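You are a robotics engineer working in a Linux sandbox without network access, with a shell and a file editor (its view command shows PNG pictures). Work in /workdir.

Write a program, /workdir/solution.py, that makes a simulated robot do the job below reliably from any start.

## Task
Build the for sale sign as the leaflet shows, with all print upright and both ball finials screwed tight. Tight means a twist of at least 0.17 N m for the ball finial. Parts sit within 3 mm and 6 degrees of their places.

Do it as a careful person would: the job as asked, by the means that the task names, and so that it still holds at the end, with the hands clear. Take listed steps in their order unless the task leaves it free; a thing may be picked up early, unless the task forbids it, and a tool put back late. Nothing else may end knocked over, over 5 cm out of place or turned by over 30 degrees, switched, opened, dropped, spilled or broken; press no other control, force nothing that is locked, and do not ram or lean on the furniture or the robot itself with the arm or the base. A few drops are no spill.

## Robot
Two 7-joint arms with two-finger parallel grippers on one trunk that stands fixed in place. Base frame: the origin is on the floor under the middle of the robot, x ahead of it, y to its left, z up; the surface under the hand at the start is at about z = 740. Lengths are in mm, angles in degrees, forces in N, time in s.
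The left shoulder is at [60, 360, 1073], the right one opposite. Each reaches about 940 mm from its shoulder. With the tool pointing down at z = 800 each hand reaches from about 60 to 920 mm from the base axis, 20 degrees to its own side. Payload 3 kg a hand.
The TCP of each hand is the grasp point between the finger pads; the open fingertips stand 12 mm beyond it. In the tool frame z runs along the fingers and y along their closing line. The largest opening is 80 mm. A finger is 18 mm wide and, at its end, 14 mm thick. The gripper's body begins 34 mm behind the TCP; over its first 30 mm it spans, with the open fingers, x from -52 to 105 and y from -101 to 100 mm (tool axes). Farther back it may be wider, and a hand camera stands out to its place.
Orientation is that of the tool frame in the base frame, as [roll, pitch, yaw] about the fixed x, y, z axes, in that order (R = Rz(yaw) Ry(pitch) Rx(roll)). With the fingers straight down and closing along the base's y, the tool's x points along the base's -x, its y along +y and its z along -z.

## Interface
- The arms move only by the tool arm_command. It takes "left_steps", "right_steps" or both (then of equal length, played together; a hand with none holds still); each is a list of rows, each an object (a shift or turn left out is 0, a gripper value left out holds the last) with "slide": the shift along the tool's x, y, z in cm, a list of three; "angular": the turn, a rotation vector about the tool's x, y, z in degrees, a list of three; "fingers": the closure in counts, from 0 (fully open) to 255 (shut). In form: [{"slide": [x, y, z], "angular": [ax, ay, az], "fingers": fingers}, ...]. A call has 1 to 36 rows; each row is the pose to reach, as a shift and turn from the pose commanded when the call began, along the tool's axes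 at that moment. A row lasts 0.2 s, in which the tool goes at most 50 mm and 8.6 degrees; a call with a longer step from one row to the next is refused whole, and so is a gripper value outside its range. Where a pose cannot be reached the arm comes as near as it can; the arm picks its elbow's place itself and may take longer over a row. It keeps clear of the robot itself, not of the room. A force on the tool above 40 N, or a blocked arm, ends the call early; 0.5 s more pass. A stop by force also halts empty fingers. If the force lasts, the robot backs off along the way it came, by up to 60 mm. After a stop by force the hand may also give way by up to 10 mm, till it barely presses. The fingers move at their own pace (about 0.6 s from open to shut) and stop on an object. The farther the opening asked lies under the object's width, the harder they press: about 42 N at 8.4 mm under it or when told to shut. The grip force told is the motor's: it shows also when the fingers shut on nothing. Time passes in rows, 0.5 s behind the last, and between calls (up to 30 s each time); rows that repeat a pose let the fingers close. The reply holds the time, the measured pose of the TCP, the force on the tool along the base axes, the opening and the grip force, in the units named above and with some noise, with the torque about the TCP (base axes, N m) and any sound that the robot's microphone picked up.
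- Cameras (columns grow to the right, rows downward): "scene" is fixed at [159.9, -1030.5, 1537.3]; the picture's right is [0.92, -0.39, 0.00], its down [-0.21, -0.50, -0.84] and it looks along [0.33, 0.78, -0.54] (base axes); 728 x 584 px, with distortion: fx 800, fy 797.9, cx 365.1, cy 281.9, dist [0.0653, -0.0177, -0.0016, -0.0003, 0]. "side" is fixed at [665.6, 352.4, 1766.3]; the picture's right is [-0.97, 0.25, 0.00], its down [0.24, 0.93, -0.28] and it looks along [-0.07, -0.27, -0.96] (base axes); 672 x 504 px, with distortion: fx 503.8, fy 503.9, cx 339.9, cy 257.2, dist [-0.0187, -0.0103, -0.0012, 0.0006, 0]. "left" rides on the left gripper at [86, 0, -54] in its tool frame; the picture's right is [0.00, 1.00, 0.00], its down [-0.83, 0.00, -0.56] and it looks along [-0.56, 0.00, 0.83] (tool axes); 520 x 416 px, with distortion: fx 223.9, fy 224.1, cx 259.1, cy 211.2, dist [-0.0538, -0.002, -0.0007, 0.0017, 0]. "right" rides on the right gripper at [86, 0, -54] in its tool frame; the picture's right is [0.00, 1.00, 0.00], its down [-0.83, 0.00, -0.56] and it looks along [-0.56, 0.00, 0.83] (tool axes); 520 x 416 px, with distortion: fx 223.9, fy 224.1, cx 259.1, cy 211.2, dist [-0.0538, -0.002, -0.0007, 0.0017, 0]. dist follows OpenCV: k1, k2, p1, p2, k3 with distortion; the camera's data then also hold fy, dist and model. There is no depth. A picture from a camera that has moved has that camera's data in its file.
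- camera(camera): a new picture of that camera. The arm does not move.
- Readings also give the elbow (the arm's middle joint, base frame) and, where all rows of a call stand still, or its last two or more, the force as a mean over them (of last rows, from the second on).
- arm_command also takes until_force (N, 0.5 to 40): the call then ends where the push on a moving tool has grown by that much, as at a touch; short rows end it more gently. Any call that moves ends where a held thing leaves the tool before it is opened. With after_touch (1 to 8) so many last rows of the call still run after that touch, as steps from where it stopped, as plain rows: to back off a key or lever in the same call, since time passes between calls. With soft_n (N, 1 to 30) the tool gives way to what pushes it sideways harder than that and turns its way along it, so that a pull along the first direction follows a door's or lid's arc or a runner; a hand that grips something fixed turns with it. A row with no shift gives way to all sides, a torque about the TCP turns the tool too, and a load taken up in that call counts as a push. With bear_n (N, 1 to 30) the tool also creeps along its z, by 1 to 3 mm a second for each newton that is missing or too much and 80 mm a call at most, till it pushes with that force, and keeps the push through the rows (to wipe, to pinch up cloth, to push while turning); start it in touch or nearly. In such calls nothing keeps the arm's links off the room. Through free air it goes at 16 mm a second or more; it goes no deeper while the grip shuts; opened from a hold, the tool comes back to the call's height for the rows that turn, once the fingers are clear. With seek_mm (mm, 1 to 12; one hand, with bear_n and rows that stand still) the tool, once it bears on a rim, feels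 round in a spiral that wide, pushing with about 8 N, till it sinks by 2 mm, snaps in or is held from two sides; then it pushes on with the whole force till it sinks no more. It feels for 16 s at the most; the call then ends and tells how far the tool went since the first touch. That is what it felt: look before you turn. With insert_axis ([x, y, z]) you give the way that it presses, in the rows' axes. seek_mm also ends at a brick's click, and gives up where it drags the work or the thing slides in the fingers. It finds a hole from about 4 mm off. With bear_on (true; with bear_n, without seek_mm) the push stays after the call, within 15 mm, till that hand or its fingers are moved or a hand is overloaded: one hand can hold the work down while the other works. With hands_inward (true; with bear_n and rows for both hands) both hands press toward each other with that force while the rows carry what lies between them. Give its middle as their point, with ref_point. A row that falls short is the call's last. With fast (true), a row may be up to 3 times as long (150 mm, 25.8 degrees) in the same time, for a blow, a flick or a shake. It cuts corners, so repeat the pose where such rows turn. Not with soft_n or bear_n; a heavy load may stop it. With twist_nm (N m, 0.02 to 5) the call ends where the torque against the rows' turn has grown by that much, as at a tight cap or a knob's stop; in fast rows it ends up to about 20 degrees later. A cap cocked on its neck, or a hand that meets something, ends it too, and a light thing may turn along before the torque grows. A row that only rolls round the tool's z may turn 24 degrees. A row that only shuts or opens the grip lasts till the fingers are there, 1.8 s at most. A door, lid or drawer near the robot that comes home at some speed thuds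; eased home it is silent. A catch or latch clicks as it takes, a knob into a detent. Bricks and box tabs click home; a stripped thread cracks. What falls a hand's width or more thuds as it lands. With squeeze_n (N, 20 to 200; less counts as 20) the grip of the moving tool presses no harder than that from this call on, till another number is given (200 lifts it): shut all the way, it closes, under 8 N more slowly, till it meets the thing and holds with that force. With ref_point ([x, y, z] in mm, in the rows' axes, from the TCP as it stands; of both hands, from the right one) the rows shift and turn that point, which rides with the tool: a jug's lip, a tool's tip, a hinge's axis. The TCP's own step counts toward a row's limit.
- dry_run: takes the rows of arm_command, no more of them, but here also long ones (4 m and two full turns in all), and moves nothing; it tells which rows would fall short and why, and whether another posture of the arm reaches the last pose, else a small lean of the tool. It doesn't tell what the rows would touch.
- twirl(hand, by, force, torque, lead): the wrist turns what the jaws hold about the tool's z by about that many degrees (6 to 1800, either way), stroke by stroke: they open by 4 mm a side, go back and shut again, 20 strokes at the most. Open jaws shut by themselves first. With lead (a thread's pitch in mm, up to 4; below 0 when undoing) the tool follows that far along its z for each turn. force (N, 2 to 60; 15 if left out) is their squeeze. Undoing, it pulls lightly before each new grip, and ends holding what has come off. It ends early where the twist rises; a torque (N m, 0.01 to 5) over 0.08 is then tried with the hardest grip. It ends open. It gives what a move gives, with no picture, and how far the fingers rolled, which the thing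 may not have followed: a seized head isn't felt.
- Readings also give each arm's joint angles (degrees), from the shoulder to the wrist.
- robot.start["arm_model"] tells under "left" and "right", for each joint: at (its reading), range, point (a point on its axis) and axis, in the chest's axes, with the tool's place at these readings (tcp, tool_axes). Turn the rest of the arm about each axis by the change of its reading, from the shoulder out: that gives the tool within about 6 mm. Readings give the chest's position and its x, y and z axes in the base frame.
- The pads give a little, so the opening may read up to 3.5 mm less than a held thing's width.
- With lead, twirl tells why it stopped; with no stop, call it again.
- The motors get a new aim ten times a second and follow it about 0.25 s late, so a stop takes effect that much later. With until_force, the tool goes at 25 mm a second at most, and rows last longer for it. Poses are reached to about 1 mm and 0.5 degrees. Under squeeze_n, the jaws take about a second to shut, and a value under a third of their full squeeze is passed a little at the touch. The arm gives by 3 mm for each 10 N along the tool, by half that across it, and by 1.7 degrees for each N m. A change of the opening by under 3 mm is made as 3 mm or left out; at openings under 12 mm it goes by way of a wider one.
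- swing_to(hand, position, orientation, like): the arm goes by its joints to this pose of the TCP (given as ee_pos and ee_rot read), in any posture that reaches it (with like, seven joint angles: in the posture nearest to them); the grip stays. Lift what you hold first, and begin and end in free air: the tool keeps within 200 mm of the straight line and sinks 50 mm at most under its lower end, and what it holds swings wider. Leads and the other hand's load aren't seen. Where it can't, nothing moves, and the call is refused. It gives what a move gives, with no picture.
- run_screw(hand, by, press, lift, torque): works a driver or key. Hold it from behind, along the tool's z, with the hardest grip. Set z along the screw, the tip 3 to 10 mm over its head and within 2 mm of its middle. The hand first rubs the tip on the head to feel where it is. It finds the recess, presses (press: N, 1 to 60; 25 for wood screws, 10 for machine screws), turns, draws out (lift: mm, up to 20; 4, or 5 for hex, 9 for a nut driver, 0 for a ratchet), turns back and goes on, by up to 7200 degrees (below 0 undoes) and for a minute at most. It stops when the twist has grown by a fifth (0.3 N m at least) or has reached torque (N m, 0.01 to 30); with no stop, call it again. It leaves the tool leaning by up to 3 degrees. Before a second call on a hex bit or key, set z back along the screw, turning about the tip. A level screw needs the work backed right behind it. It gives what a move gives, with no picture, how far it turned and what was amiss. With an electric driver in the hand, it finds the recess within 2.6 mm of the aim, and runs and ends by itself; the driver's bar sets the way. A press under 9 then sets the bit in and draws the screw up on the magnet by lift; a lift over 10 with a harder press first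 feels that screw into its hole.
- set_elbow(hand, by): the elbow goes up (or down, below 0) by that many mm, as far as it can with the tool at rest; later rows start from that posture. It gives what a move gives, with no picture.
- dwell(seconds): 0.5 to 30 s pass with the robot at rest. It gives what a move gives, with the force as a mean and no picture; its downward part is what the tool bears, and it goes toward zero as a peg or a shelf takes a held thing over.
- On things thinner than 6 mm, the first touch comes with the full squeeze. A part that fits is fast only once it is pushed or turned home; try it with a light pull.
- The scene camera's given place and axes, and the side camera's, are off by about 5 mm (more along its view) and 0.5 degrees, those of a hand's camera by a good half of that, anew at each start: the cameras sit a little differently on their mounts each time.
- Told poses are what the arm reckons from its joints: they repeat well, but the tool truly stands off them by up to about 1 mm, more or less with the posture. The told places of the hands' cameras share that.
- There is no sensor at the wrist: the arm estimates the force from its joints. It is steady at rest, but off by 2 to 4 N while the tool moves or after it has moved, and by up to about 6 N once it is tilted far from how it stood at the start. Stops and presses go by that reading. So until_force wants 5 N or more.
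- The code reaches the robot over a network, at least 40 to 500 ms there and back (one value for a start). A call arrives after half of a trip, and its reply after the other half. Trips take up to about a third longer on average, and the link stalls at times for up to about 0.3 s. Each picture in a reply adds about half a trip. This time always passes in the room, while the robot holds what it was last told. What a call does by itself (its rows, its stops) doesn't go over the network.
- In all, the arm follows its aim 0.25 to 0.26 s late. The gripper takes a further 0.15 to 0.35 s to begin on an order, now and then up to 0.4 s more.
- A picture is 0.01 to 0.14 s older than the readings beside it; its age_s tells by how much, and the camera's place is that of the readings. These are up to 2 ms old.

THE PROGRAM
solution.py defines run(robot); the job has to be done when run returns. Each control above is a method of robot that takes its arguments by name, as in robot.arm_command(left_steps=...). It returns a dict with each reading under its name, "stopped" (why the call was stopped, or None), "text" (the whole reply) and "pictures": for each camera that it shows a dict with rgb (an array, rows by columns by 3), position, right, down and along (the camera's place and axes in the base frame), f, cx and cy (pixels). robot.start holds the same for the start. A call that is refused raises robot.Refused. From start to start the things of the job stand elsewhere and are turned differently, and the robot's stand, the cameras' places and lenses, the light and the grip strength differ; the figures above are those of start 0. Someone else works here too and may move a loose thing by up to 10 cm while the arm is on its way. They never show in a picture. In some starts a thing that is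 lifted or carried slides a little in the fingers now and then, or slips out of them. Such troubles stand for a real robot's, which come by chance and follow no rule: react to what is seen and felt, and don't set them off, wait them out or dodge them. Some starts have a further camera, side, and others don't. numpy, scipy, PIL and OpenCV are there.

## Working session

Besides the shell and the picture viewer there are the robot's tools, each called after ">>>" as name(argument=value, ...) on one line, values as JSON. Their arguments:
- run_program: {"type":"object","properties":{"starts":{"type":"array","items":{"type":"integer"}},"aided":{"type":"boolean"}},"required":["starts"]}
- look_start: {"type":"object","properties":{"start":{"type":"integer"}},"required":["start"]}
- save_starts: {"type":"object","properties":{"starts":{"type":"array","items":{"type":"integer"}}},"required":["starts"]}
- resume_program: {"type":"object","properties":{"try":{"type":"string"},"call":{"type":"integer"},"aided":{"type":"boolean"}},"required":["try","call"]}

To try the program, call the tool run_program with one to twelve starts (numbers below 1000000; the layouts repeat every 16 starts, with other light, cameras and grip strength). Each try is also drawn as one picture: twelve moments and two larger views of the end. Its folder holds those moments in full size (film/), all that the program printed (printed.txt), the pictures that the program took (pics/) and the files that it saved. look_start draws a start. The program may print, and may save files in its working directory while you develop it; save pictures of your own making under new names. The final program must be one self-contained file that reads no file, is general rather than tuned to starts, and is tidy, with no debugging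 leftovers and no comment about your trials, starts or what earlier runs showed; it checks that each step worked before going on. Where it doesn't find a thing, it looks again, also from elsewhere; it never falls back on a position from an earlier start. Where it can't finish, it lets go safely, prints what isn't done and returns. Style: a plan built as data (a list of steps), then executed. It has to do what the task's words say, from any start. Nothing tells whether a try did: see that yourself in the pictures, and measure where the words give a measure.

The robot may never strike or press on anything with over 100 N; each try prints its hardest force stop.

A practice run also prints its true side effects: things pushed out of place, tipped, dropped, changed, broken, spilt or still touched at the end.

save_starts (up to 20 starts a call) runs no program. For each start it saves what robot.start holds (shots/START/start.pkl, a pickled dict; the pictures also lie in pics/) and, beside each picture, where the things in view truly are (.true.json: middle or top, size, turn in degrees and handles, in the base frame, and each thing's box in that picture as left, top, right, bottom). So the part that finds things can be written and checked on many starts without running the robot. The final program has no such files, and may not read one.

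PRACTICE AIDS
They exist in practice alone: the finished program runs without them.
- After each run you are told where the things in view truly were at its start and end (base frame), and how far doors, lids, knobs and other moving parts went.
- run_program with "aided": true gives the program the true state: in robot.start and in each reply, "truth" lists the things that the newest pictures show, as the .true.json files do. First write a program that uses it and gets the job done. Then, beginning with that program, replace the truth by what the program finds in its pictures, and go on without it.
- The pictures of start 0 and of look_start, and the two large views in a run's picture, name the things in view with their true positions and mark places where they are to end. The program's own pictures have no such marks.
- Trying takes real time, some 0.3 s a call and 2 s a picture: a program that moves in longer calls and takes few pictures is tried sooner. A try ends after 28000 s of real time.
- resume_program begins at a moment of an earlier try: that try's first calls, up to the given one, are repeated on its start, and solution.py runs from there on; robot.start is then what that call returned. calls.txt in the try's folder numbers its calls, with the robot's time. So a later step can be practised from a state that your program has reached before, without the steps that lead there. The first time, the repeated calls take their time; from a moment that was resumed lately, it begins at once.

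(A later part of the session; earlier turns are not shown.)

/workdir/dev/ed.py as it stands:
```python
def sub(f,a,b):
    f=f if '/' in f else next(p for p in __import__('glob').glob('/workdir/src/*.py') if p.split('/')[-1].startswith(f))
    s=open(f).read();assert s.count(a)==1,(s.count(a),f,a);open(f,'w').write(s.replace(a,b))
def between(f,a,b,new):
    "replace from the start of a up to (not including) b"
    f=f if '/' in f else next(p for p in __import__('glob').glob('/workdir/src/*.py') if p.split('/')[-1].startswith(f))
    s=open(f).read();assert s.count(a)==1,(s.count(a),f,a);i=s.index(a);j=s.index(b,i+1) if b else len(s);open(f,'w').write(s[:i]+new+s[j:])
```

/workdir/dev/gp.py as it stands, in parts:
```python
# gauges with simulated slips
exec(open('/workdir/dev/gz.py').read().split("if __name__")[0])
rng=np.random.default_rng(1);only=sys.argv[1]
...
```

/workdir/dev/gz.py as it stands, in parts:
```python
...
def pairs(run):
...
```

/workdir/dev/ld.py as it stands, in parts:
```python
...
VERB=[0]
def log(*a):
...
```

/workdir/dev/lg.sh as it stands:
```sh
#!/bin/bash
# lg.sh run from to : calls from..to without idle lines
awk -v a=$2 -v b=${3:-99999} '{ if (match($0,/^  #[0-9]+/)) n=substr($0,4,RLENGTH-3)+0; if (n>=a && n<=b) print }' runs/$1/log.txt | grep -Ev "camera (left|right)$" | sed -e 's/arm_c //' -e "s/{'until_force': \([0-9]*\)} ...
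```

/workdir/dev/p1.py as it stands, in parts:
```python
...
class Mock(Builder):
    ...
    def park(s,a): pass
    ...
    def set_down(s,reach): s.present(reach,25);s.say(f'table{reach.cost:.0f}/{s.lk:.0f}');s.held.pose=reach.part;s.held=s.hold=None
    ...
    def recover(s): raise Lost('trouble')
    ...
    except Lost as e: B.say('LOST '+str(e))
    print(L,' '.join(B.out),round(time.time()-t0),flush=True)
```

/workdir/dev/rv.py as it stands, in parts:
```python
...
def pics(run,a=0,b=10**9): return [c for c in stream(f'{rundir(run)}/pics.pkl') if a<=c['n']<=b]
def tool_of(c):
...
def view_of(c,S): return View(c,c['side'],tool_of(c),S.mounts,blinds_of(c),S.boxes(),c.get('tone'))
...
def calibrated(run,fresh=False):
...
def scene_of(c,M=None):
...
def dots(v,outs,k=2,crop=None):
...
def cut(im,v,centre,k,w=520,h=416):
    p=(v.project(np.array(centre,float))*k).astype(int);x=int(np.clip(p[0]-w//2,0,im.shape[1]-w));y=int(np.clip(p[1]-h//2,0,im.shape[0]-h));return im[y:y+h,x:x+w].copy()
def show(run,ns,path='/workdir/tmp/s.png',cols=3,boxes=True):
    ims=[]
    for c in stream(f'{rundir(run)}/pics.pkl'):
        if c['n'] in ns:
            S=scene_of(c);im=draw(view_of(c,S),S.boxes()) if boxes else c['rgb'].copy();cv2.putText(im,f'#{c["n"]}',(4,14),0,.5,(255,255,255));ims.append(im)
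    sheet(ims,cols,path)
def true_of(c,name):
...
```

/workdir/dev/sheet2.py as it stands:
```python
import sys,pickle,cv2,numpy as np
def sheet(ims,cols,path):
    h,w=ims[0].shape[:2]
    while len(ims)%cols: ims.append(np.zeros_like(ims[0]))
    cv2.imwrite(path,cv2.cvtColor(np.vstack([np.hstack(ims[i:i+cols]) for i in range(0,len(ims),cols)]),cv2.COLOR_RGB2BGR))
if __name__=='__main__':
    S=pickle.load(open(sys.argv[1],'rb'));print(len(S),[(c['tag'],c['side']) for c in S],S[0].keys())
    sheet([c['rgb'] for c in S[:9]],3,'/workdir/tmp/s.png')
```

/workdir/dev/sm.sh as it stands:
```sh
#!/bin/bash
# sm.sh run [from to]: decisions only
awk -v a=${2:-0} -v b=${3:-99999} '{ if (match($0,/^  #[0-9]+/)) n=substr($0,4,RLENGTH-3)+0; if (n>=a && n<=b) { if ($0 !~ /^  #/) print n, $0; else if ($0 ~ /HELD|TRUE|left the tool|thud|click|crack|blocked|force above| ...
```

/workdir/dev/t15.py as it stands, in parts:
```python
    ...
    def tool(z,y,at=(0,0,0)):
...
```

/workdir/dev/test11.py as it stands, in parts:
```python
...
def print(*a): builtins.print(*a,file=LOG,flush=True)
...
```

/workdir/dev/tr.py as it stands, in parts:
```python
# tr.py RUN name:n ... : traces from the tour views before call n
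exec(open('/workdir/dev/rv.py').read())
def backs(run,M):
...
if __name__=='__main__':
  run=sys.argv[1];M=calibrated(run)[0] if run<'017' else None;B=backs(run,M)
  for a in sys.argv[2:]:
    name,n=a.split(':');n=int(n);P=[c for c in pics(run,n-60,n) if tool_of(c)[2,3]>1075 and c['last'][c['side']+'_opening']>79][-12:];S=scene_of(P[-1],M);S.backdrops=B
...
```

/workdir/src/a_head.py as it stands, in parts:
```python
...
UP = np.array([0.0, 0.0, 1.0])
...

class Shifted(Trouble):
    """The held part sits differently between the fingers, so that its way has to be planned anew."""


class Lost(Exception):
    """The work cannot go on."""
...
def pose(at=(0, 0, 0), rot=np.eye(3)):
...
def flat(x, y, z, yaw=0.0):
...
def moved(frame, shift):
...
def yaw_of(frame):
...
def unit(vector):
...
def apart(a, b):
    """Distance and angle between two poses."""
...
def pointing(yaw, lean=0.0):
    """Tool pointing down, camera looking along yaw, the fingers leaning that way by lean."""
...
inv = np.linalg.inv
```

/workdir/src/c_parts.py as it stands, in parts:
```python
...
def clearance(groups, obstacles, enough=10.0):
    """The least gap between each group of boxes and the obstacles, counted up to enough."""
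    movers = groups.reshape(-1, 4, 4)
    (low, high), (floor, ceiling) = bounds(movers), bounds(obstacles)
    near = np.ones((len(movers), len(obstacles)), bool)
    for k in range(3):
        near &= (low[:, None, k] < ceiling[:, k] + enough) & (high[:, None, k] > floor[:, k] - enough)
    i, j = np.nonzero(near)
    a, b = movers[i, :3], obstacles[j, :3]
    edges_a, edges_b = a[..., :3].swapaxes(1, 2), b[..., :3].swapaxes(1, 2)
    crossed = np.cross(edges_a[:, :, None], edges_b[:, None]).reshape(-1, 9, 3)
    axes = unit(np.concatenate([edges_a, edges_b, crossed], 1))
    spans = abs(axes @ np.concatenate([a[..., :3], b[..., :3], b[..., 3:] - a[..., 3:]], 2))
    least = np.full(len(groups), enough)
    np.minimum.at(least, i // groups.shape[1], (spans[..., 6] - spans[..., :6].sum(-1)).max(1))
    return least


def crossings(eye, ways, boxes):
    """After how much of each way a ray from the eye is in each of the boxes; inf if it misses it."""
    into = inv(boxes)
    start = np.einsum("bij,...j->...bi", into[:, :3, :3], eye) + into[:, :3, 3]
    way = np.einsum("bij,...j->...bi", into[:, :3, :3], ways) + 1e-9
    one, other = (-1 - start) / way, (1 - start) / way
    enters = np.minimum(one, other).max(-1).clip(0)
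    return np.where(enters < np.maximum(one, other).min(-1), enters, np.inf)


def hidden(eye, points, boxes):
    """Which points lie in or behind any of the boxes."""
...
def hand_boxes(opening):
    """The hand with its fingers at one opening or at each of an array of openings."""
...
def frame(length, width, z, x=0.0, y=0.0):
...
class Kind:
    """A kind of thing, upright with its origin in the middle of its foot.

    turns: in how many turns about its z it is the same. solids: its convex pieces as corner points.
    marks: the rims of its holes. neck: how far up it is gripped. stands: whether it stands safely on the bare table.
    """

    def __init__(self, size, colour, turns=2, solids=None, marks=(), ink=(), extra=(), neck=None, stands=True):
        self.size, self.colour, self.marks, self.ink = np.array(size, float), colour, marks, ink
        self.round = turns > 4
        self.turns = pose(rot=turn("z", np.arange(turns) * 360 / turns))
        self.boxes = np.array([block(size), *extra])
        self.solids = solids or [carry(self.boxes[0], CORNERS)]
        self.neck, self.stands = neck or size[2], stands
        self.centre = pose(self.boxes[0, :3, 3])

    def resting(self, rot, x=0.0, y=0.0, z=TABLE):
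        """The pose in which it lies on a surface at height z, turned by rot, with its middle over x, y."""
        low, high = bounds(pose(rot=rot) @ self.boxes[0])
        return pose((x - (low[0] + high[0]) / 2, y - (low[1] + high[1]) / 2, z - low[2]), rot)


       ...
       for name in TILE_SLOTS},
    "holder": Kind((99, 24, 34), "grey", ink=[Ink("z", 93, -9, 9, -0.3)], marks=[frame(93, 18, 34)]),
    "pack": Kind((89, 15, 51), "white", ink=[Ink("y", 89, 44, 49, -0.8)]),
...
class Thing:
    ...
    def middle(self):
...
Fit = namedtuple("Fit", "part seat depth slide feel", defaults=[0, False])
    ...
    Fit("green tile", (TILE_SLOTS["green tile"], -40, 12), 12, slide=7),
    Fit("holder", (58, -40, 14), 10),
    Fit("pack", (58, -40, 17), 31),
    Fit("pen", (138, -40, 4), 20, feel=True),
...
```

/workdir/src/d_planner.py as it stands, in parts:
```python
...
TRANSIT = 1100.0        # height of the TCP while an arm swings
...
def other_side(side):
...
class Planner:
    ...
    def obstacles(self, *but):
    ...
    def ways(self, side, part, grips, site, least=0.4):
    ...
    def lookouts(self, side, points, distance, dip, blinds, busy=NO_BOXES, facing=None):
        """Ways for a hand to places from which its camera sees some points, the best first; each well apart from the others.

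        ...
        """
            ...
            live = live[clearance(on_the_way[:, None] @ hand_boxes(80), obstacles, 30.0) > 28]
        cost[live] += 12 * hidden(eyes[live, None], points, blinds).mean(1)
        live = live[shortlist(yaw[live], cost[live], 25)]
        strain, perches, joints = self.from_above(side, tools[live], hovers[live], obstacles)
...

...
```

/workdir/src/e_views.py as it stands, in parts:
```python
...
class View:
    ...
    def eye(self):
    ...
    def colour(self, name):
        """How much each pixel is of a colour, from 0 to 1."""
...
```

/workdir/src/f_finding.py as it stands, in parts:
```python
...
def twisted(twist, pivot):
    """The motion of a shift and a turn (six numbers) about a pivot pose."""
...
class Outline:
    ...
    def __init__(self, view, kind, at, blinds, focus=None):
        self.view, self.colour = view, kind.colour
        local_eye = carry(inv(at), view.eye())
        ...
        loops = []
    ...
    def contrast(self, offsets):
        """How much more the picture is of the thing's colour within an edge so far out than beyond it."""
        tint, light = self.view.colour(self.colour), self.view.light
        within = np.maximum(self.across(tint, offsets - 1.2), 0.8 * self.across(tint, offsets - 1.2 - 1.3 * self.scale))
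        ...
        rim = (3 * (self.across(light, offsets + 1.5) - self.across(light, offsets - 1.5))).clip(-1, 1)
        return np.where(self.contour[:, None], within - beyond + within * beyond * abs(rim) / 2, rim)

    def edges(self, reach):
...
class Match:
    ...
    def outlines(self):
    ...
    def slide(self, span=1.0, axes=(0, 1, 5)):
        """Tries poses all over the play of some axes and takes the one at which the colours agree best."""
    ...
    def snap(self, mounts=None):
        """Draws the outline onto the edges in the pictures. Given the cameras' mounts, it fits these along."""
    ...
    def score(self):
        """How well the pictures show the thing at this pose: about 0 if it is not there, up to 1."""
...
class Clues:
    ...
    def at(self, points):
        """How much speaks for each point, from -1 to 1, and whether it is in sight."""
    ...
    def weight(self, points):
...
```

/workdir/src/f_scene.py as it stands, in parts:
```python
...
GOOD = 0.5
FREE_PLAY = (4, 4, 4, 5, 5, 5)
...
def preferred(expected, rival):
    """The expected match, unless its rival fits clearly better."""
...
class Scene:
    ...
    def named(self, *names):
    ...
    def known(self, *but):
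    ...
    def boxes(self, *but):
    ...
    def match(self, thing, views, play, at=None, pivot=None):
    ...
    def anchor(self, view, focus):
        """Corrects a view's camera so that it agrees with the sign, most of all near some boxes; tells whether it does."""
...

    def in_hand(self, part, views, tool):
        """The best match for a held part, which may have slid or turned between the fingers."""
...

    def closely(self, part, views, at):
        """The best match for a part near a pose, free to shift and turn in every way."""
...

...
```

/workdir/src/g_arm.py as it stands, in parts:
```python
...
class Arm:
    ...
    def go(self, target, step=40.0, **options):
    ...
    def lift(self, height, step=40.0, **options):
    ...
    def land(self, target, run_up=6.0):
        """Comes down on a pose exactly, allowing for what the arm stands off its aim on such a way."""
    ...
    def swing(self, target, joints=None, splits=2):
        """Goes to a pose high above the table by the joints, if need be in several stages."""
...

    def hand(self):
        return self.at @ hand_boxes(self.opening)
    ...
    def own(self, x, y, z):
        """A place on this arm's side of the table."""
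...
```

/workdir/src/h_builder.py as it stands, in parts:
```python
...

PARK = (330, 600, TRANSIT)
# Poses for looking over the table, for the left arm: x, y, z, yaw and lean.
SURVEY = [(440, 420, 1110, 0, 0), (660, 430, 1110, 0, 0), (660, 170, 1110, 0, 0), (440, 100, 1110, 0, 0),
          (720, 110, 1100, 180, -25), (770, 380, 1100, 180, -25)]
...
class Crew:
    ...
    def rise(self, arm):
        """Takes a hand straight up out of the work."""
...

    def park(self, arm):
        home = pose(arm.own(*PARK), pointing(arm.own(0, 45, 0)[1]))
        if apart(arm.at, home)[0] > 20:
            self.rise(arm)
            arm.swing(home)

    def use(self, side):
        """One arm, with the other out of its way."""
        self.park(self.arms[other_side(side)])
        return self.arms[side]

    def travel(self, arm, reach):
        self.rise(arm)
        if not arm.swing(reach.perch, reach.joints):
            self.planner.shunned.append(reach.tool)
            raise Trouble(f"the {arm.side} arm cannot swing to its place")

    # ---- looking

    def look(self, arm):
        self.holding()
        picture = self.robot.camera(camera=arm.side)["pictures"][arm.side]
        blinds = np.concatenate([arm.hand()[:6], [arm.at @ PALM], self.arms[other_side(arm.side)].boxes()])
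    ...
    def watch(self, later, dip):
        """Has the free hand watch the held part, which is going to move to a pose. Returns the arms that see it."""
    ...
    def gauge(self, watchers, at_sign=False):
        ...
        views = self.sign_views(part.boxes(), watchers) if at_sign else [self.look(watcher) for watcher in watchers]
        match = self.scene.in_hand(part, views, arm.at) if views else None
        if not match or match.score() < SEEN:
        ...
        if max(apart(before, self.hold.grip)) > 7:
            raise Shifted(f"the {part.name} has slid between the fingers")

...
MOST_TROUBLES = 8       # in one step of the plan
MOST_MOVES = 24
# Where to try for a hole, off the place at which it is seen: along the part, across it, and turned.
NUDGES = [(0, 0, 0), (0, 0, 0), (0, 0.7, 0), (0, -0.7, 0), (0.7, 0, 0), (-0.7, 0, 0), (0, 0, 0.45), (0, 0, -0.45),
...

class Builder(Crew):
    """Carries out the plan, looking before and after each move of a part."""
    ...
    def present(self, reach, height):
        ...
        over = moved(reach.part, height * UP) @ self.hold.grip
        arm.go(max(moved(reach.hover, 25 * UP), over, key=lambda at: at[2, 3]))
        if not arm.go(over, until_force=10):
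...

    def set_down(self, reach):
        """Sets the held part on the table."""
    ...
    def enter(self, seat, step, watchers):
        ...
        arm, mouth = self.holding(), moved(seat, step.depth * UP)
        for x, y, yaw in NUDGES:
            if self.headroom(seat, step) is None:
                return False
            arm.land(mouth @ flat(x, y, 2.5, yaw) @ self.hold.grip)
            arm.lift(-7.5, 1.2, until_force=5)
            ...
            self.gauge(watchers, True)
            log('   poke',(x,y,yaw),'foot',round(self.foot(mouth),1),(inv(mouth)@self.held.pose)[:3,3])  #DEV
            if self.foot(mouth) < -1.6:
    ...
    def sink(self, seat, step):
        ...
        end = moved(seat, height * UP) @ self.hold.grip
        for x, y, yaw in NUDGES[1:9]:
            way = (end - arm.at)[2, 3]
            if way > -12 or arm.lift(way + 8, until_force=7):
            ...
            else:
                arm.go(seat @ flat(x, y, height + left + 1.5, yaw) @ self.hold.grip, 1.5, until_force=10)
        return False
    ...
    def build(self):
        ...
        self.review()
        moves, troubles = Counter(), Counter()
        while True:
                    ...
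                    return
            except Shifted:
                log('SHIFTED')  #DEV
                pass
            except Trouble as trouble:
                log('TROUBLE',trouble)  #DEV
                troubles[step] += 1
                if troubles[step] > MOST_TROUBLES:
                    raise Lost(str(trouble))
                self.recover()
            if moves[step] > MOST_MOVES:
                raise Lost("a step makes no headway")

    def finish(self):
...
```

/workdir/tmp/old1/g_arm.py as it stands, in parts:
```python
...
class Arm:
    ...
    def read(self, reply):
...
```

```bash
cd /workdir; cat > dev/ih.py <<'EOF'
# ih.py RUN n... : pictures with the believed outline of the held part (or a named part)
exec(open('/workdir/dev/rv.py').read())
run=sys.argv[1];ns=[int(a) for a in sys.argv[2:] if a.isdigit()];nm=[a for a in sys.argv[2:] if not a.isdigit()];ims=[];k=int(os.environ.get('K',3))
for c in pics(run,min(ns),max(ns)):
    if c['n'] in ns:
        S=scene_of(c);v=view_of(c,S);p=next(t for t in S.named(*nm) if t.pose is not None) if nm else S.held
        if os.environ.get('A','1')=='1': S.anchor(v,p.boxes())
        ims.append(cut(dots(v,S.match(p,[v],np.ones(6)).outlines(),k),v,p.middle(),k,400,320));print(c['n'],c['side'],p.middle(),[(t['centre'],t['tilt'],t['yaw']) for t in true_of(c,p.name)])
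sheet(ims,min(len(ims),int(os.environ.get('C',4))),'/workdir/tmp/s.png')
EOF
python3 dev/ih.py 017_start69 569 570 578 579
```

```text
569 left [ 770.7 -177.9  801.4] [([770.0, -179.0, 800.0], 2, -98.0)]
570 right [ 770.7 -177.9  801.4] [([770.0, -179.0, 800.0], 2, -98.0)]
578 left [ 770.4 -178.   787.7] [([769.0, -181.0, 785.0], 8, -98.0)]
579 right [ 770.4 -178.   787.7] [([769.0, -181.0, 785.0], 8, -98.0)]
```

View /workdir/tmp/s.png

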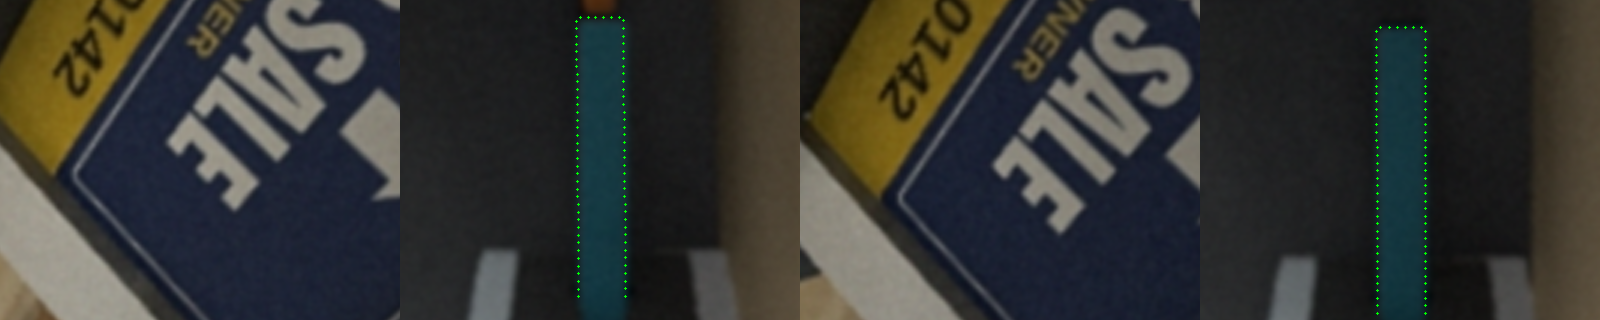

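```bash
cd /workdir; W=150 dev/sm.sh 017_start68 668 714 | grep -E "HELD|gauge|poke|sink" | tail -14 | head -7; W=150 dev/lg.sh 017_start68 694 700 | grep '#' | grep -v camera; echo; W=150 dev/lg.sh 017_start66 309 322 | grep -v camera| cut -c1-150; echo;  W=170 dev/lg.sh 017_start67 581 601 | grep -v anchor | cut -c1-170;echo; W=250 dev/lg.sh 017_start70 585 588
```

```text
 #693 camera right HELD pack tool[0.6 0.7 -1. ] dz 1.1 dtilt -0 dyaw -0.6
693 gauge [0.3 0.2 0.2] [0.1 0.2 -0. ] s 0.89 1.0 0.93 views 2
 #696 camera left HELD pack tool[0.4 -0.8 0.4] dz 0.6 dtilt -0 dyaw -0.6
 #697 camera right HELD pack tool[-0. 0.5 -0.9] dz 0.6 dtilt -0 dyaw -0.6
697 gauge [0.4 0.2 -0.7] [0.1 -0.1 -0.1] s 0.79 0.99 0.89 views 2
697 poke (0, 0, 0) foot -4.3 [0.6 0.1 -4.4]
699 sink left 4.1 height 0.0
 #694 1821s r n5 [445, -14, 842.7] F [1, -0, 0.4] o 14.5 u8 
 #695 1823s r n7 [445, -14, 834.3] F [0, 0, 0.6] o 14.5 u5 
 #698 1826s r n1 [445, -15, 816.3] F [0, -0, 0.7] o 14.5 u7 
 #699 1828s r n6 [445, -15, 811.7] F [0, 0, 1.5] o 14.5 u6 @5: TOUCH
 #700 1829s r n2 [445, -15, 812.6] F [0, 0, 0.3] o 14.5 u10 

 #309 656s swing l n0 [329, 600, 1099.7] F [1, -1, 1.7] o 40.3 
TAKE finial right 8 w 24.0 [ 3.5 -0. 12. ] z [-0.9 0. -0.5] tilt 30
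 #310 664s swing r n0 [572, -437, 1100.3] F [0, 0, -1.4] o 79.6 
 #311 665s r n1 [572, -437, 1100.3] F [0, 0, -1.5] o 79.6 {'f': 80} 
 #313 666s r n4 [572, -437, 941.2] F [0, 1, 1.9] o 79.6 
 #314 672s r n4 [572, -437, 815.9] F [-0, -1, -0.1] o 79.6 u14 
 sighted [-0. -0.] -0.1 s 0.22 0.81 rival 0.22
 #316 674s r n1 [572, -437, 815.8] F [-0, -1, -0.2] o 47.5 {'f': 48} 
 #317 676s r n2 [571, -437, 775.6] F [0, -0, 0.3] o 47.5 u14 
 #318 678s r n7 [572, -438, 755.7] F [-0, 0, 0.1] o 47.5 u8 
 #319 680s r n1 [572, -437, 755.8] F [-0, -0, 0.6] o 0.0 {'f': 0} 
 #320 681s r n1 [572, -437, 755.8] F [-0, -0, 0.5] o 40.0 {'f': 40} 
 #321 684s r n2 [571, -437, 795.5] F [-0, -0, -0.1] o 40.0 u20 
TROUBLE the fingers have missed the finial
 #322 686s r n8 [572, -437, 1099.6] F [2, 0, -1.3] o 40.0 

 #581 1566s r n7 [524, -363, 768.5] F [-2, 2, 1.0] o 47.9 u8 
 #582 1568s r n1 [524, -363, 768.7] F [-2, 2, -0.8] o 24.0 {'f': 0} 
 #583 1570s r n1 [524, -363, 794.1] F [-1, 2, -2.6] o 24.0 u15 
 #584 1572s r n8 [524, -363, 1099.9] F [-2, 1, -1.7] o 24.0 
MOVE ('seat', 2, 38, None)
 #585 1576s swing r n0 [501, 78, 1100.1] F [1, -1, -3.5] o 24.0 
 #586 1577s r n3 [501, 79, 1008.1] F [0, -2, -0.6] o 24.0 
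 #587 1586s r n6 [501, 78, 806.5] F [0, -1, 0.9] o 24.0 u10 
 lookout 5.5 [ 171.3 -181.8 6.8]
 #588 1592s swing l n0 [602, 52, 1099.7] F [1, 0, -1.1] o 80.1 
 #589 1594s l n8 [626, 38, 911.1] F [2, 1, 0.7] o 80.1 
 #590 camera left HELD holder tool[ 0.4 -0.3 0.8] dz -0.9 dtilt -0 dyaw 0.5
 #591 camera right HELD holder tool[-0.8 0. 0.5] dz -0.9 dtilt -0 dyaw 0.5
 gauge [-1.5 -0.7 1.4] [0.2 0.4 0. ] s 0.49 0.68 0.49 views 1
 #592 1598s r n1 [500, 78, 802.1] F [0, -2, -1.3] o 24.0 u14 
 #593 camera left HELD holder tool[-1.6 -0. -0.9] dz 1.7 dtilt 1 dyaw 0.4
 #594 camera right HELD holder tool[ 0.7 0.7 -1.6] dz 1.7 dtilt 1 dyaw 0.4
 gauge [-10.2 -1.5 6.6] [-0.3 0.7 0.5] s 0.36 0.9 0.53 views 2
SHIFTED
MOVE ('table', 31, 36, None)
 #595 1604s l n6 [601, 52, 1100.3] F [0, 2, -1.9] o 80.1 
 #596 1608s swing l n0 [329, 600, 1100.3] F [1, 2, -0.1] o 80.1 
 #597 1617s r n5 [501, 78, 995.6] F [0, -2, -2.4] o 24.0 u15 
 #598 1618s r n4 [500, 78, 1099.9] F [1, -0, -2.6] o 24.0 
 REFUSED swing_to it found no way there; nothing moved
 #599 1620s swing r n0 [449, 178, 1102.6] F [1, -3, -2.0] o 24.0 
 REFUSED swing_to it found no way there; nothing moved
 #600 1621s swing r n0 [413, 224, 1102.0] F [2, -1, -2.4] o 24.0 
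 REFUSED swing_to it found no way there; nothing moved
TROUBLE the right arm cannot swing to its place
 #601 1626s swing r n0 [330, -600, 1100.6] F [-1, 2, -1.9] o 0.0 heard: thud | stopped (right hand): the held thing left the tool; the commanded pose is now the measured 
TROUBLE again the part has slipped out of the right hand

 anchor left [-0.3 -0.5 -0.4] s 0.9 0.88
 #586 1496s r n3 [672, 34, 1100.5] F [-0, -0, -1.0] o 80.0 
 seated teal tile [ 0.2 -0.4 0.1] 0.1 s 0.92 0.94 near 0.82 0.82
 #587 1503s l n8 [655, -50, 1099.3] F [-0, -0, -2.7] o 20.3 
 REFUSED swing_to it found no way there; nothing moved
 REFUSED swing_to it found no way there; nothing moved
 REFUSED swing_to it found no way there; nothing moved
TAKE green tile right 0 w 6.0 [ 0. 0. 36.] z [ 0.3 0. -1. ] tilt 15
 REFUSED swing_to it found no way there; nothing moved
 REFUSED swing_to it found no way there; nothing moved
 REFUSED swing_to it found no way there; nothing moved
TROUBLE the right arm cannot swing to its place
 REFUSED swing_to it found no way there; nothing moved
 REFUSED swing_to it found no way there; nothing moved
 REFUSED swing_to it found no way there; nothing moved
 REFUSED swing_to it found no way there; nothing moved
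 #588 1511s swing r n0 [623, -440, 1144.8] F [0, 0, 0.4] o 80.0 
```

```bash
cd /workdir; W=150 dev/sm.sh 017_start64 381 447 | grep -v "^  #" | cut -c1-130; cat > /tmp/t9.py <<'EOF'
exec(open('/workdir/dev/rv.py').read())
c=pics('017_start68',697,697)[0];S=scene_of(c);h=S.named('holder')[0];h.pose=moved(h.pose,2*UP)
T=tool_of(c);T[2,3]=811.7
print([(t.name,round(clearance((T@hand_boxes(15))[None],t.boxes())[0],1)) for t in S.known() if t.fitted and clearance((T@hand_boxes(15))[None],t.boxes())[0]<8],true_of(c,'pack'),tool_of(c)[2,3])
EOF
python3 /tmp/t9.py; python3 dev/ih.py 017_start67 590 591 593 594
```

```text
 #381 796s r n9 [509.1, 94.1, 920.5] F [1.2, -2.2, -1.9] o 0.0 stopped in row 5 (right hand): the held thing left the tool; the co
381 TROUBLE the part has slipped out of the right hand
410 follow base ((0.7), (0.93), ([-0.1, -0.2]))
410 follow rack ((0.82), (0.88), ([-0.4, 0.9]))
410 follow stand ((0.6), (0.88), ([-0.1, -0.1]))
421 traces rail [(([489.1, 96. , 750.8]), 0.8), (([488.6, 95.3, 753.6]), 0.68), (([958.5, -184.4, 822. ]), 0.0), (([1068.4, 143.4,
434 identify rail 0.9 [((0.55), (0.49))]
434 print [-10, 0, 0, -10, -10]
434 traces strip [(([681.5, -8.6, 762.3]), 0.17), (([680.6, -8. , 783.8]), 0.17), (([680.7, 11.2, 785.1]), 0.14)]
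447 anchor left [-0.7 -1. -1.1] s 0.58 0.92
447 anchor left [-0.1 -0.3 0.1] s 0.68 0.84
447 anchor left [-0.5 -0.1 0.1] s 0.69 0.92
447 seated strip [-0. -0. -0.] 0.0 s 0.0 0.0 near 0.0 0.0
447 identify strip 0.54 [((0.42), (0.25))]
447 print [0, -7, -7, 0, 0]
447 AWKWARD []
447 TROUBLE no arm has a way to bring the strip
[('post', np.float64(4.4)), ('holder', np.float64(6.7))] [{'name': 'business card pack', 'centre': [481.0, 0.0, 809.0], 'size': [89.0, 15.0, 51.0], 'yaw': 23.0, 'tilt': 0, 'foot_top_z': [784.0, 835.0]}] 834.3
590 left [522.2  38.7 794.9] [([522.0, 39.0, 794.0], 0, -62.0)]
591 right [522.2  38.7 794.9] [([522.0, 39.0, 794.0], 0, -62.0)]
593 left [521.8  39.  788.3] [([521.0, 39.0, 790.0], 1, -62.0)]
594 right [521.8  39.  788.3] [([521.0, 39.0, 790.0], 1, -62.0)]
```

View /workdir/tmp/s.png

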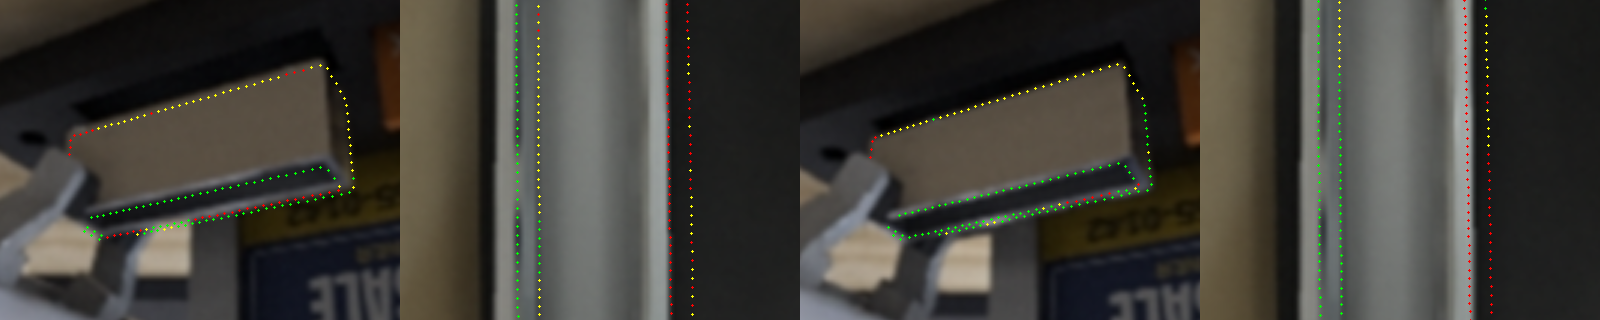

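```bash
cd /workdir; cat > /tmp/e4.py <<'EOF'
exec(open('/workdir/dev/ed.py').read())
between('c_','    i, j = np.nonzero(near)','def crossings','''    pairs, least = np.argwhere(near), np.full(len(groups), enough)
    for i, j in (pairs[first:first + 4000].T for first in range(0, len(pairs), 4000)):
        a, b = movers[i, :3], obstacles[j, :3]
        edges_a, edges_b = a[..., :3].swapaxes(1, 2), b[..., :3].swapaxes(1, 2)
        crossed = np.cross(edges_a[:, :, None], edges_b[:, None] + 1e-4).reshape(-1, 9, 3)
        axes = unit(np.concatenate([edges_a, edges_b, crossed], 1))
        spans = abs(axes @ np.concatenate([a[..., :3], b[..., :3], b[..., 3:] - a[..., 3:]], 2))
        np.minimum.at(least, i // groups.shape[1], (spans[..., 6] - spans[..., :6].sum(-1)).max(1))
    return least


''')
sub('c_','Fit("holder", (58, -40, 14), 10)','Fit("holder", (58, -40, 16), 8)')
sub('c_','Fit("pack", (58, -40, 17), 31)','Fit("pack", (58, -40, 21.5), 28.5)')
sub('c_','''stands: whether it stands safely on the bare table.
''','''stands: whether it stands safely on the bare table.
    shiny: whether it mirrors other colours.
''')
sub('c_','neck=None, stands=True):','neck=None, stands=True, shiny=False):')
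sub('c_','self.neck, self.stands = neck or size[2], stands','self.neck, self.stands, self.shiny = neck or size[2], stands, shiny')
sub('c_','marks=[frame(93, 18, 34)]),','marks=[frame(93, 18, 34)], shiny=True),')
sub('f_f','self.view, self.colour = view, kind.colour','self.view, self.kind = view, kind')
sub('f_f','self.view.colour(self.colour), self.view.light','self.view.colour(self.kind.colour), self.view.light')
sub('f_f','''        return np.where(self.contour[:, None], within - beyond + within * beyond * abs(rim) / 2, rim)
''','''        step = within - beyond + within * beyond * abs(rim) / 2
        return np.where(self.contour[:, None], np.maximum(step, 0.7 * abs(rim)) if self.kind.shiny else step, rim)
''')
# lookouts: hidden ones are of no use
sub('d_','''        cost[live] += 12 * hidden(eyes[live, None], points, blinds).mean(1)
''','''        unseen = hidden(eyes[live, None], points, blinds).mean(1)
        cost[live] += np.where(unseen < 0.65, 12 * unseen, np.inf)
''')
sub('a_','''class Shifted(Trouble):
    """The held part sits differently between the fingers, so that its way has to be planned anew."""
''','''class Hitch(Trouble):
    """A way has to be planned anew, though nothing on the table has changed."""
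''')
sub('h_','raise Shifted(','raise Hitch(')
sub('h_','''            except Shifted:
                log('SHIFTED')  #DEV
                pass
''','''            except Hitch as hitch:
                log('HITCH',hitch)  #DEV
                reason = hitch
''')
sub('h_','''                troubles[step] += 1
                if troubles[step] > MOST_TROUBLES:
                    raise Lost(str(trouble))
                self.recover()
            if moves[step] > MOST_MOVES:
                raise Lost("a step makes no headway")
''','''                reason = trouble
                troubles[step] += 1
                self.recover()
            if troubles[step] > MOST_TROUBLES or moves[step] > MOST_MOVES:
                raise Lost(str(reason))
''')
sub('h_','        moves, troubles = Counter(), Counter()','        moves, troubles, reason = Counter(), Counter(), "a step makes no headway"')
between('h_','    def park(self, arm):','    # ---- looking\n','''    def park(self, arm):
        """Takes an arm to its own side, with a part no farther than the table goes; tells whether it got there."""
        home = pose(arm.own(*(ASIDE if arm.width else PARK)), pointing(arm.own(0, 45, 0)[1]))
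        if apart(arm.at, home)[0] < 20:
            return True
        self.rise(arm)
        return arm.swing(home) or arm.draw_back() and arm.swing(home)

    def use(self, side):
        """One arm, with the other out of its way."""
        arm, other = self.arms[side], self.arms[other_side(side)]
        if not (self.park(other) or self.park(arm) and self.park(other)):
            raise Hitch("the arms are in each other's way")
        return arm

    def travel(self, arm, reach):
        self.rise(arm)
        if not (arm.swing(reach.perch, reach.joints) or self.park(arm) and arm.swing(reach.perch, reach.joints)):
            self.planner.shunned.append(reach.tool)
            raise Hitch(f"the {arm.side} arm cannot swing to its place")

''')
sub('h_','PARK = (330, 600, TRANSIT)\n','PARK = (330, 600, TRANSIT)\nASIDE = (470, 360, TRANSIT)\n')
sub('g_','''    def hand(self):''','''    def draw_back(self):
        """Goes straight toward its own side for a stretch; tells whether it got anywhere."""
        start, way = self.at, (np.array(self.own(420, 400, 0)) - self.at[:3, 3]) * (1, 1, 0)
        self.go(moved(self.aim, unit(way) * min(np.linalg.norm(way), 220)))
        return apart(start, self.at)[0] > 20

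    def hand(self):''')
EOF
python3 /tmp/e4.py; /usr/bin/time -f "%M KB" python3 dev/p1.py 1 | cut -c1-100 & cat dev/gz.py | cut -c1-260; wait
```

```text
# replay of gauges against the truth
exec(open('/workdir/dev/rv.py').read())
def pairs(run):
    prev=None
    for c in stream(f'{rundir(run)}/pics.pkl'):
        held=[b for b in c['belief'] if b[3]]
        if held and prev and prev['n']==c['n']-1 and prev['side']!=c['side'] and np.linalg.norm(tool_of(c)[:3,3]-held[0][1][:3,3])<160: yield prev,c
        prev=c
def err(c,part,at):
    t=true_of(c,part.name);mid=(at@part.kind.centre)[:3,3]
    if not t: return None
    t=min(t,key=lambda t:np.linalg.norm(t['centre']-mid));return (mid-t['centre']),np.degrees(np.arccos(at[2,2].clip(-1,1)))-t['tilt']
if __name__=='__main__':
  only=sys.argv[1]
  for run in sys.argv[2:]:
    M=calibrated(run)[0]
    for a,c in pairs(run):
        S=scene_of(c,M);part=S.held;e=err(c,part,part.pose)
        if only not in('all',part.name) or e is None or abs(e[1])>12 or abs(e[0]).max()>8: continue
        V=[view_of(x,S) for x in(a,c)];tool=tool_of(c)
        if tool[2,3]<1100:
            for v in V: S.anchor(v,part.boxes())
        o=[]
        for W in (V,V[1:]):
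            m=S.in_hand(part,W,tool);d,t=err(c,part,m.pose);o.append(f'{d@tool[:3,:3]} t{t:.0f} r{rotvec((inv(tool)@m.motion@tool)[:3,:3])[1]:.0f} s{m.score():.2f} a{m.agreement:.2f}')
        print(run[4:],c['n'],part.name,e[0]@tool[:3,:3],'|',' | '.join(o),flush=True)bash: /usr/bin/time: No such file or directory
```

```bash
cd /workdir; cat > /tmp/e5.py <<'EOF'
exec(open('/workdir/dev/ed.py').read())
between('h_','        arm.go(max(moved(reach.hover, 25 * UP), over','    def set_down(self','''        high, later = max(moved(reach.hover, 25 * UP), over, key=lambda at: at[2, 3]), reach.tool @ inv(self.hold.grip)
        arm.go(high)
        if not arm.go(over, until_force=10):
            arm.lift(25)
        watchers = self.watch(later, 30)
        if watchers == [arm]:
            arm.go(moved(high, 30 * UP), until_force=10)
            watchers = self.watch(later, 20)
        return watchers

''')
between('f_s','    def in_hand(self','    def closely(self','''    def in_hand(self, part, views, tool, width):
        """The best match for a held part, which may have slid or turned between the fingers."""
        def fitted(angle, span):
            at = twisted(np.array([0, 0, 0, 0, angle, 0]), tool) @ part.pose
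            match = self.match(part, views, (slip, 1.5, slip, wobble, slip, wobble), at, tool)
            return match.slide(span, (0, 2, 4)).slide(span, (1,)).slide(0.25, (0, 2, 4)).snap()
        facing = [view for view in views if abs(unit(view.eye() - part.middle()) @ tool[:3, 1]) > 0.2]
        edge_on = width < 10 and not self.match(part, facing, FREE_PLAY).outlines()
        slip, wobble = 0.1 if edge_on else 5, 2 if width > 30 else 0.5
        near, far = fitted(0, 0.3), fitted(0, 2)
        if not edge_on and (max(near.support, far.support) < GOOD or far.support > near.support + 0.1 or part.name == "finial"):
            far = max([far] + [fitted(angle, 2) for angle in (-12, 12, -25, 25, -40, 40, -55, 55, -70, 70)], key=lambda match: match.support)
        return preferred(near, far)

''')
sub('h_','self.scene.in_hand(part, views, arm.at) if','self.scene.in_hand(part, views, arm.at, self.hold.width) if')
between('h_','# Where to try for a hole','class Builder','''# Where to try for a hole, off the place at which it is seen: along the part, across it, and its two ends across in opposite ways.
NUDGES = [(0, 0, 0), (0, 0, 0), (0, 0.7, 0), (0, -0.7, 0), (0.7, 0, 0), (-0.7, 0, 0), (0, 0, 0.65), (0, 0, -0.65),
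          (0.6, 0.7, 0), (-0.6, -0.7, 0), (0.6, -0.7, 0), (-0.6, 0.7, 0), (0, 1.3, 0), (0, -1.3, 0), (1.4, 0, 0), (-1.4, 0, 0)]


def nudges(kind):
    return [flat(x, y, 0, 0 if kind.round else min(np.degrees(2 * ends / kind.size[0]), 2)) for x, y, ends in NUDGES]


''')
sub('h_','        for x, y, yaw in NUDGES:\n','        for nudge in nudges(self.held.kind):\n')
sub('h_','arm.land(mouth @ flat(x, y, 2.5, yaw) @ self.hold.grip)','arm.land(moved(mouth, 2.5 * UP) @ nudge @ self.hold.grip)')
sub('h_',"log('   poke',(x,y,yaw),","log('   poke',nudge[:2,3],round(yaw_of(nudge),1),")
sub('h_','        for x, y, yaw in NUDGES[1:9]:\n','        for nudge in nudges(self.held.kind)[1:9]:\n')
sub('h_','arm.go(seat @ flat(x, y, height + left + 1.5, yaw) @ self.hold.grip','arm.go(moved(seat, (height + left + 1.5) * UP) @ nudge @ self.hold.grip')
sub('/workdir/dev/p1.py',"round(time.time()-t0),flush","round(time.time()-t0),__import__('resource').getrusage(0).ru_maxrss//1000,'MB',flush")
sub('/workdir/dev/gz.py',"    M=calibrated(run)[0]\n","    M=calibrated(run)[0] if run<'017' else None\n")
sub('/workdir/dev/gz.py',"for W in (V,V[1:]):","for W in (V,):")
sub('/workdir/dev/gz.py',"S.in_hand(part,W,tool)","S.in_hand(part,W,tool,c['last'][c['side']+'_opening'])")
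sub('/workdir/dev/gz.py',"a{m.agreement:.2f}","sup{m.support:.2f} dyaw{(yaw_of(m.pose)-true_of(c,part.name)[0][\"yaw\"]+90)%180-90:.1f}")
EOF
python3 /tmp/e5.py; sed -i 's/\["yaw"\]/[YAW]/; s/^def pairs/YAW="yaw"\ndef pairs/' dev/gz.py; python3 dev/p1.py 1 | sed 's/.*|pen//' & python3 dev/gz.py holder 017_start67 017_start68 017_start64; python3 dev/gz.py "orange tile" 017_start71 | head -5; wait; for s in 64 66 67 68 69 70 71; do dev/sm.sh 017_start$s | grep sighted | awk '{for(i=1;i<=NF;i++) if($i=="s") printf "%s/%s ", $(i+1),$(i+4)}'; echo; done
```

```text
start67 591 holder [ 0.8 -0.  -0.5] | [-9.7 -1.8  7.7] t0 r-0 s0.49 sup0.56 dyaw-0.8
start67 594 holder [-0.7 -0.7  1.6] | [-10.7  -1.7   7.9] t-1 r-11 s0.47 sup0.62 dyaw-0.9
start68 654 holder [-0.3 -0.3  0.1] | [ 0.7 -0.8 -0.1] t0 r-0 s0.76 sup0.68 dyaw-0.5
start68 657 holder [ 1.2 -0.7 -0.7] | [ 0.7 -0.7 -0.1] t1 r-0 s0.76 sup0.72 dyaw-0.6
start68 663 holder [-0.3 -0.6 -0.2] | [-0.9 -0.8  1.4] t1 r2 s0.80 sup0.59 dyaw-0.6
start64 74 holder [-1.  -0.2  0.2] | [-1.3 -0.3 -0.2] t0 r-0 s0.67 sup0.42 dyaw0.3
start71 522 orange tile [ 0.1 -0.9  0.4] | [ 0.9 -0.  -0.3] t1 r1 s0.88 sup0.70 dyaw-0.7
start71 525 orange tile [-0.3  0.7 -0.6] | [ 0.5  0.2 -0.3] t0 r-1 s0.93 sup0.74 dyaw-0.6
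start71 529 orange tile [0.5 0.2 0.4] | [0.6 0.6 0.1] t0 r-0 s0.93 sup0.62 dyaw-2.4
start71 536 orange tile [0.8 0.8 0. ] | [ 0.6  0.5 -0.1] t-1 r0 s0.92 sup0.63 dyaw-2.0
start71 543 orange tile [ 0.5  0.9 -1. ] | [ 1.   1.1 -1.1] t1 r-0 s0.92 sup0.55 dyaw-2.2
 r0 seat0t7/6 75 298 MB
0.83/0.85 0.82/0.82 0.95/0.95 0.97/0.96 0.69/0.68 0.79/0.79 0.96/0.96 
0.93/0.93 0.93/0.94 0.83/0.84 0.79/0.8 0.47/0.47 0.99/0.99 0.22/0.22 
0.78/0.78 0.86/0.86 0.89/0.89 0.6/0.6 0.9/0.9 0.81/0.82 0.79/0.79 0.97/0.97 0.95/0.95 0.89/0.89 0.97/0.96 0.78/0.79 
0.95/0.95 0.95/0.96 0.84/0.84 0.82/0.82 0.99/0.99 0.81/0.81 0.76/0.77 0.97/0.97 0.95/0.95 0.92/0.94 0.92/0.92 0.74/0.75 0.95/0.95 
0.78/0.78 0.97/0.97 0.97/0.96 0.81/0.8 0.96/0.96 0.76/0.77 0.78/0.77 0.74/0.8 0.95/0.95 0.95/0.95 0.89/0.89 
0.96/0.96 0.82/0.82 0.94/0.94 0.71/0.72 0.95/0.95 0.74/0.72 0.78/0.8 0.9/0.9 0.95/0.95 0.85/0.85 
0.92/0.94 0.82/0.83 0.93/0.95 0.85/0.85 0.59/0.6 0.96/0.97 0.76/0.75 0.78/0.76 0.92/0.88 0.84/0.91 Traceback (most recent call last):
  File "/workdir/dev/gz.py", line 27, in <module>
    print(run[4:],c['n'],part.name,e[0]@tool[:3,:3],'|',' | '.join(o),flush=True)
    ~~~~~^^^^^^^^^^^^^^^^^^^^^^^^^^^^^^^^^^^^^^^^^^^^^^^^^^^^^^^^^^^^^^^^^^^^^^^^
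BrokenPipeError: [Errno 32] Broken pipe
Exception ignored on flushing sys.stdout:
BrokenPipeError: [Errno 32] Broken pipe
```

```bash
cd /workdir; cat > /tmp/t9.py <<'EOF'
exec(open('/workdir/dev/rv.py').read())
a,c=pics('017_start67',590,591);S=scene_of(c);p=S.held;V=[view_of(x,S) for x in(a,c)];VERB[0]=1
for v in V: print(S.anchor(v,p.boxes()))
tool=tool_of(c);ims=[]
for span in (0.3,2):
    m=S.match(p,V,(5,1.5,5,.5,5,.5),p.pose,tool).slide(span,(0,2,4)).slide(span,(1,)).slide(.25,(0,2,4)).snap();O=m.outlines()
    print(m.amounts*[5,1.5,5,.5,5,.5],m.score(),m.support,[o.weight.sum() for o in O])
    ims+=[cut(dots(V[0],O,2),V[0],p.middle(),2,400,416),cut(dots(V[1],O,1),V[1],p.middle(),1,400,416)]
sheet(ims,4,'/workdir/tmp/s.png')
EOF
python3 /tmp/t9.py
```

```text
   anchor left [-2.8 -0.9  0.6] s 0.68 0.94
True
   anchor right [-3.5 -0.6 -0.1] s 0.69 0.93
False
[-1.  -0.9  1.5  0.   0.1  0.6] 0.2825937019530376 0.4715743357793157 [np.float64(156.0), np.float64(371.0)]
[-10.3  -2.    8.1  -0.2  -0.3   0.3] 0.4935219935806001 0.5613684041011946 [np.float64(121.0), np.float64(358.0)]
```

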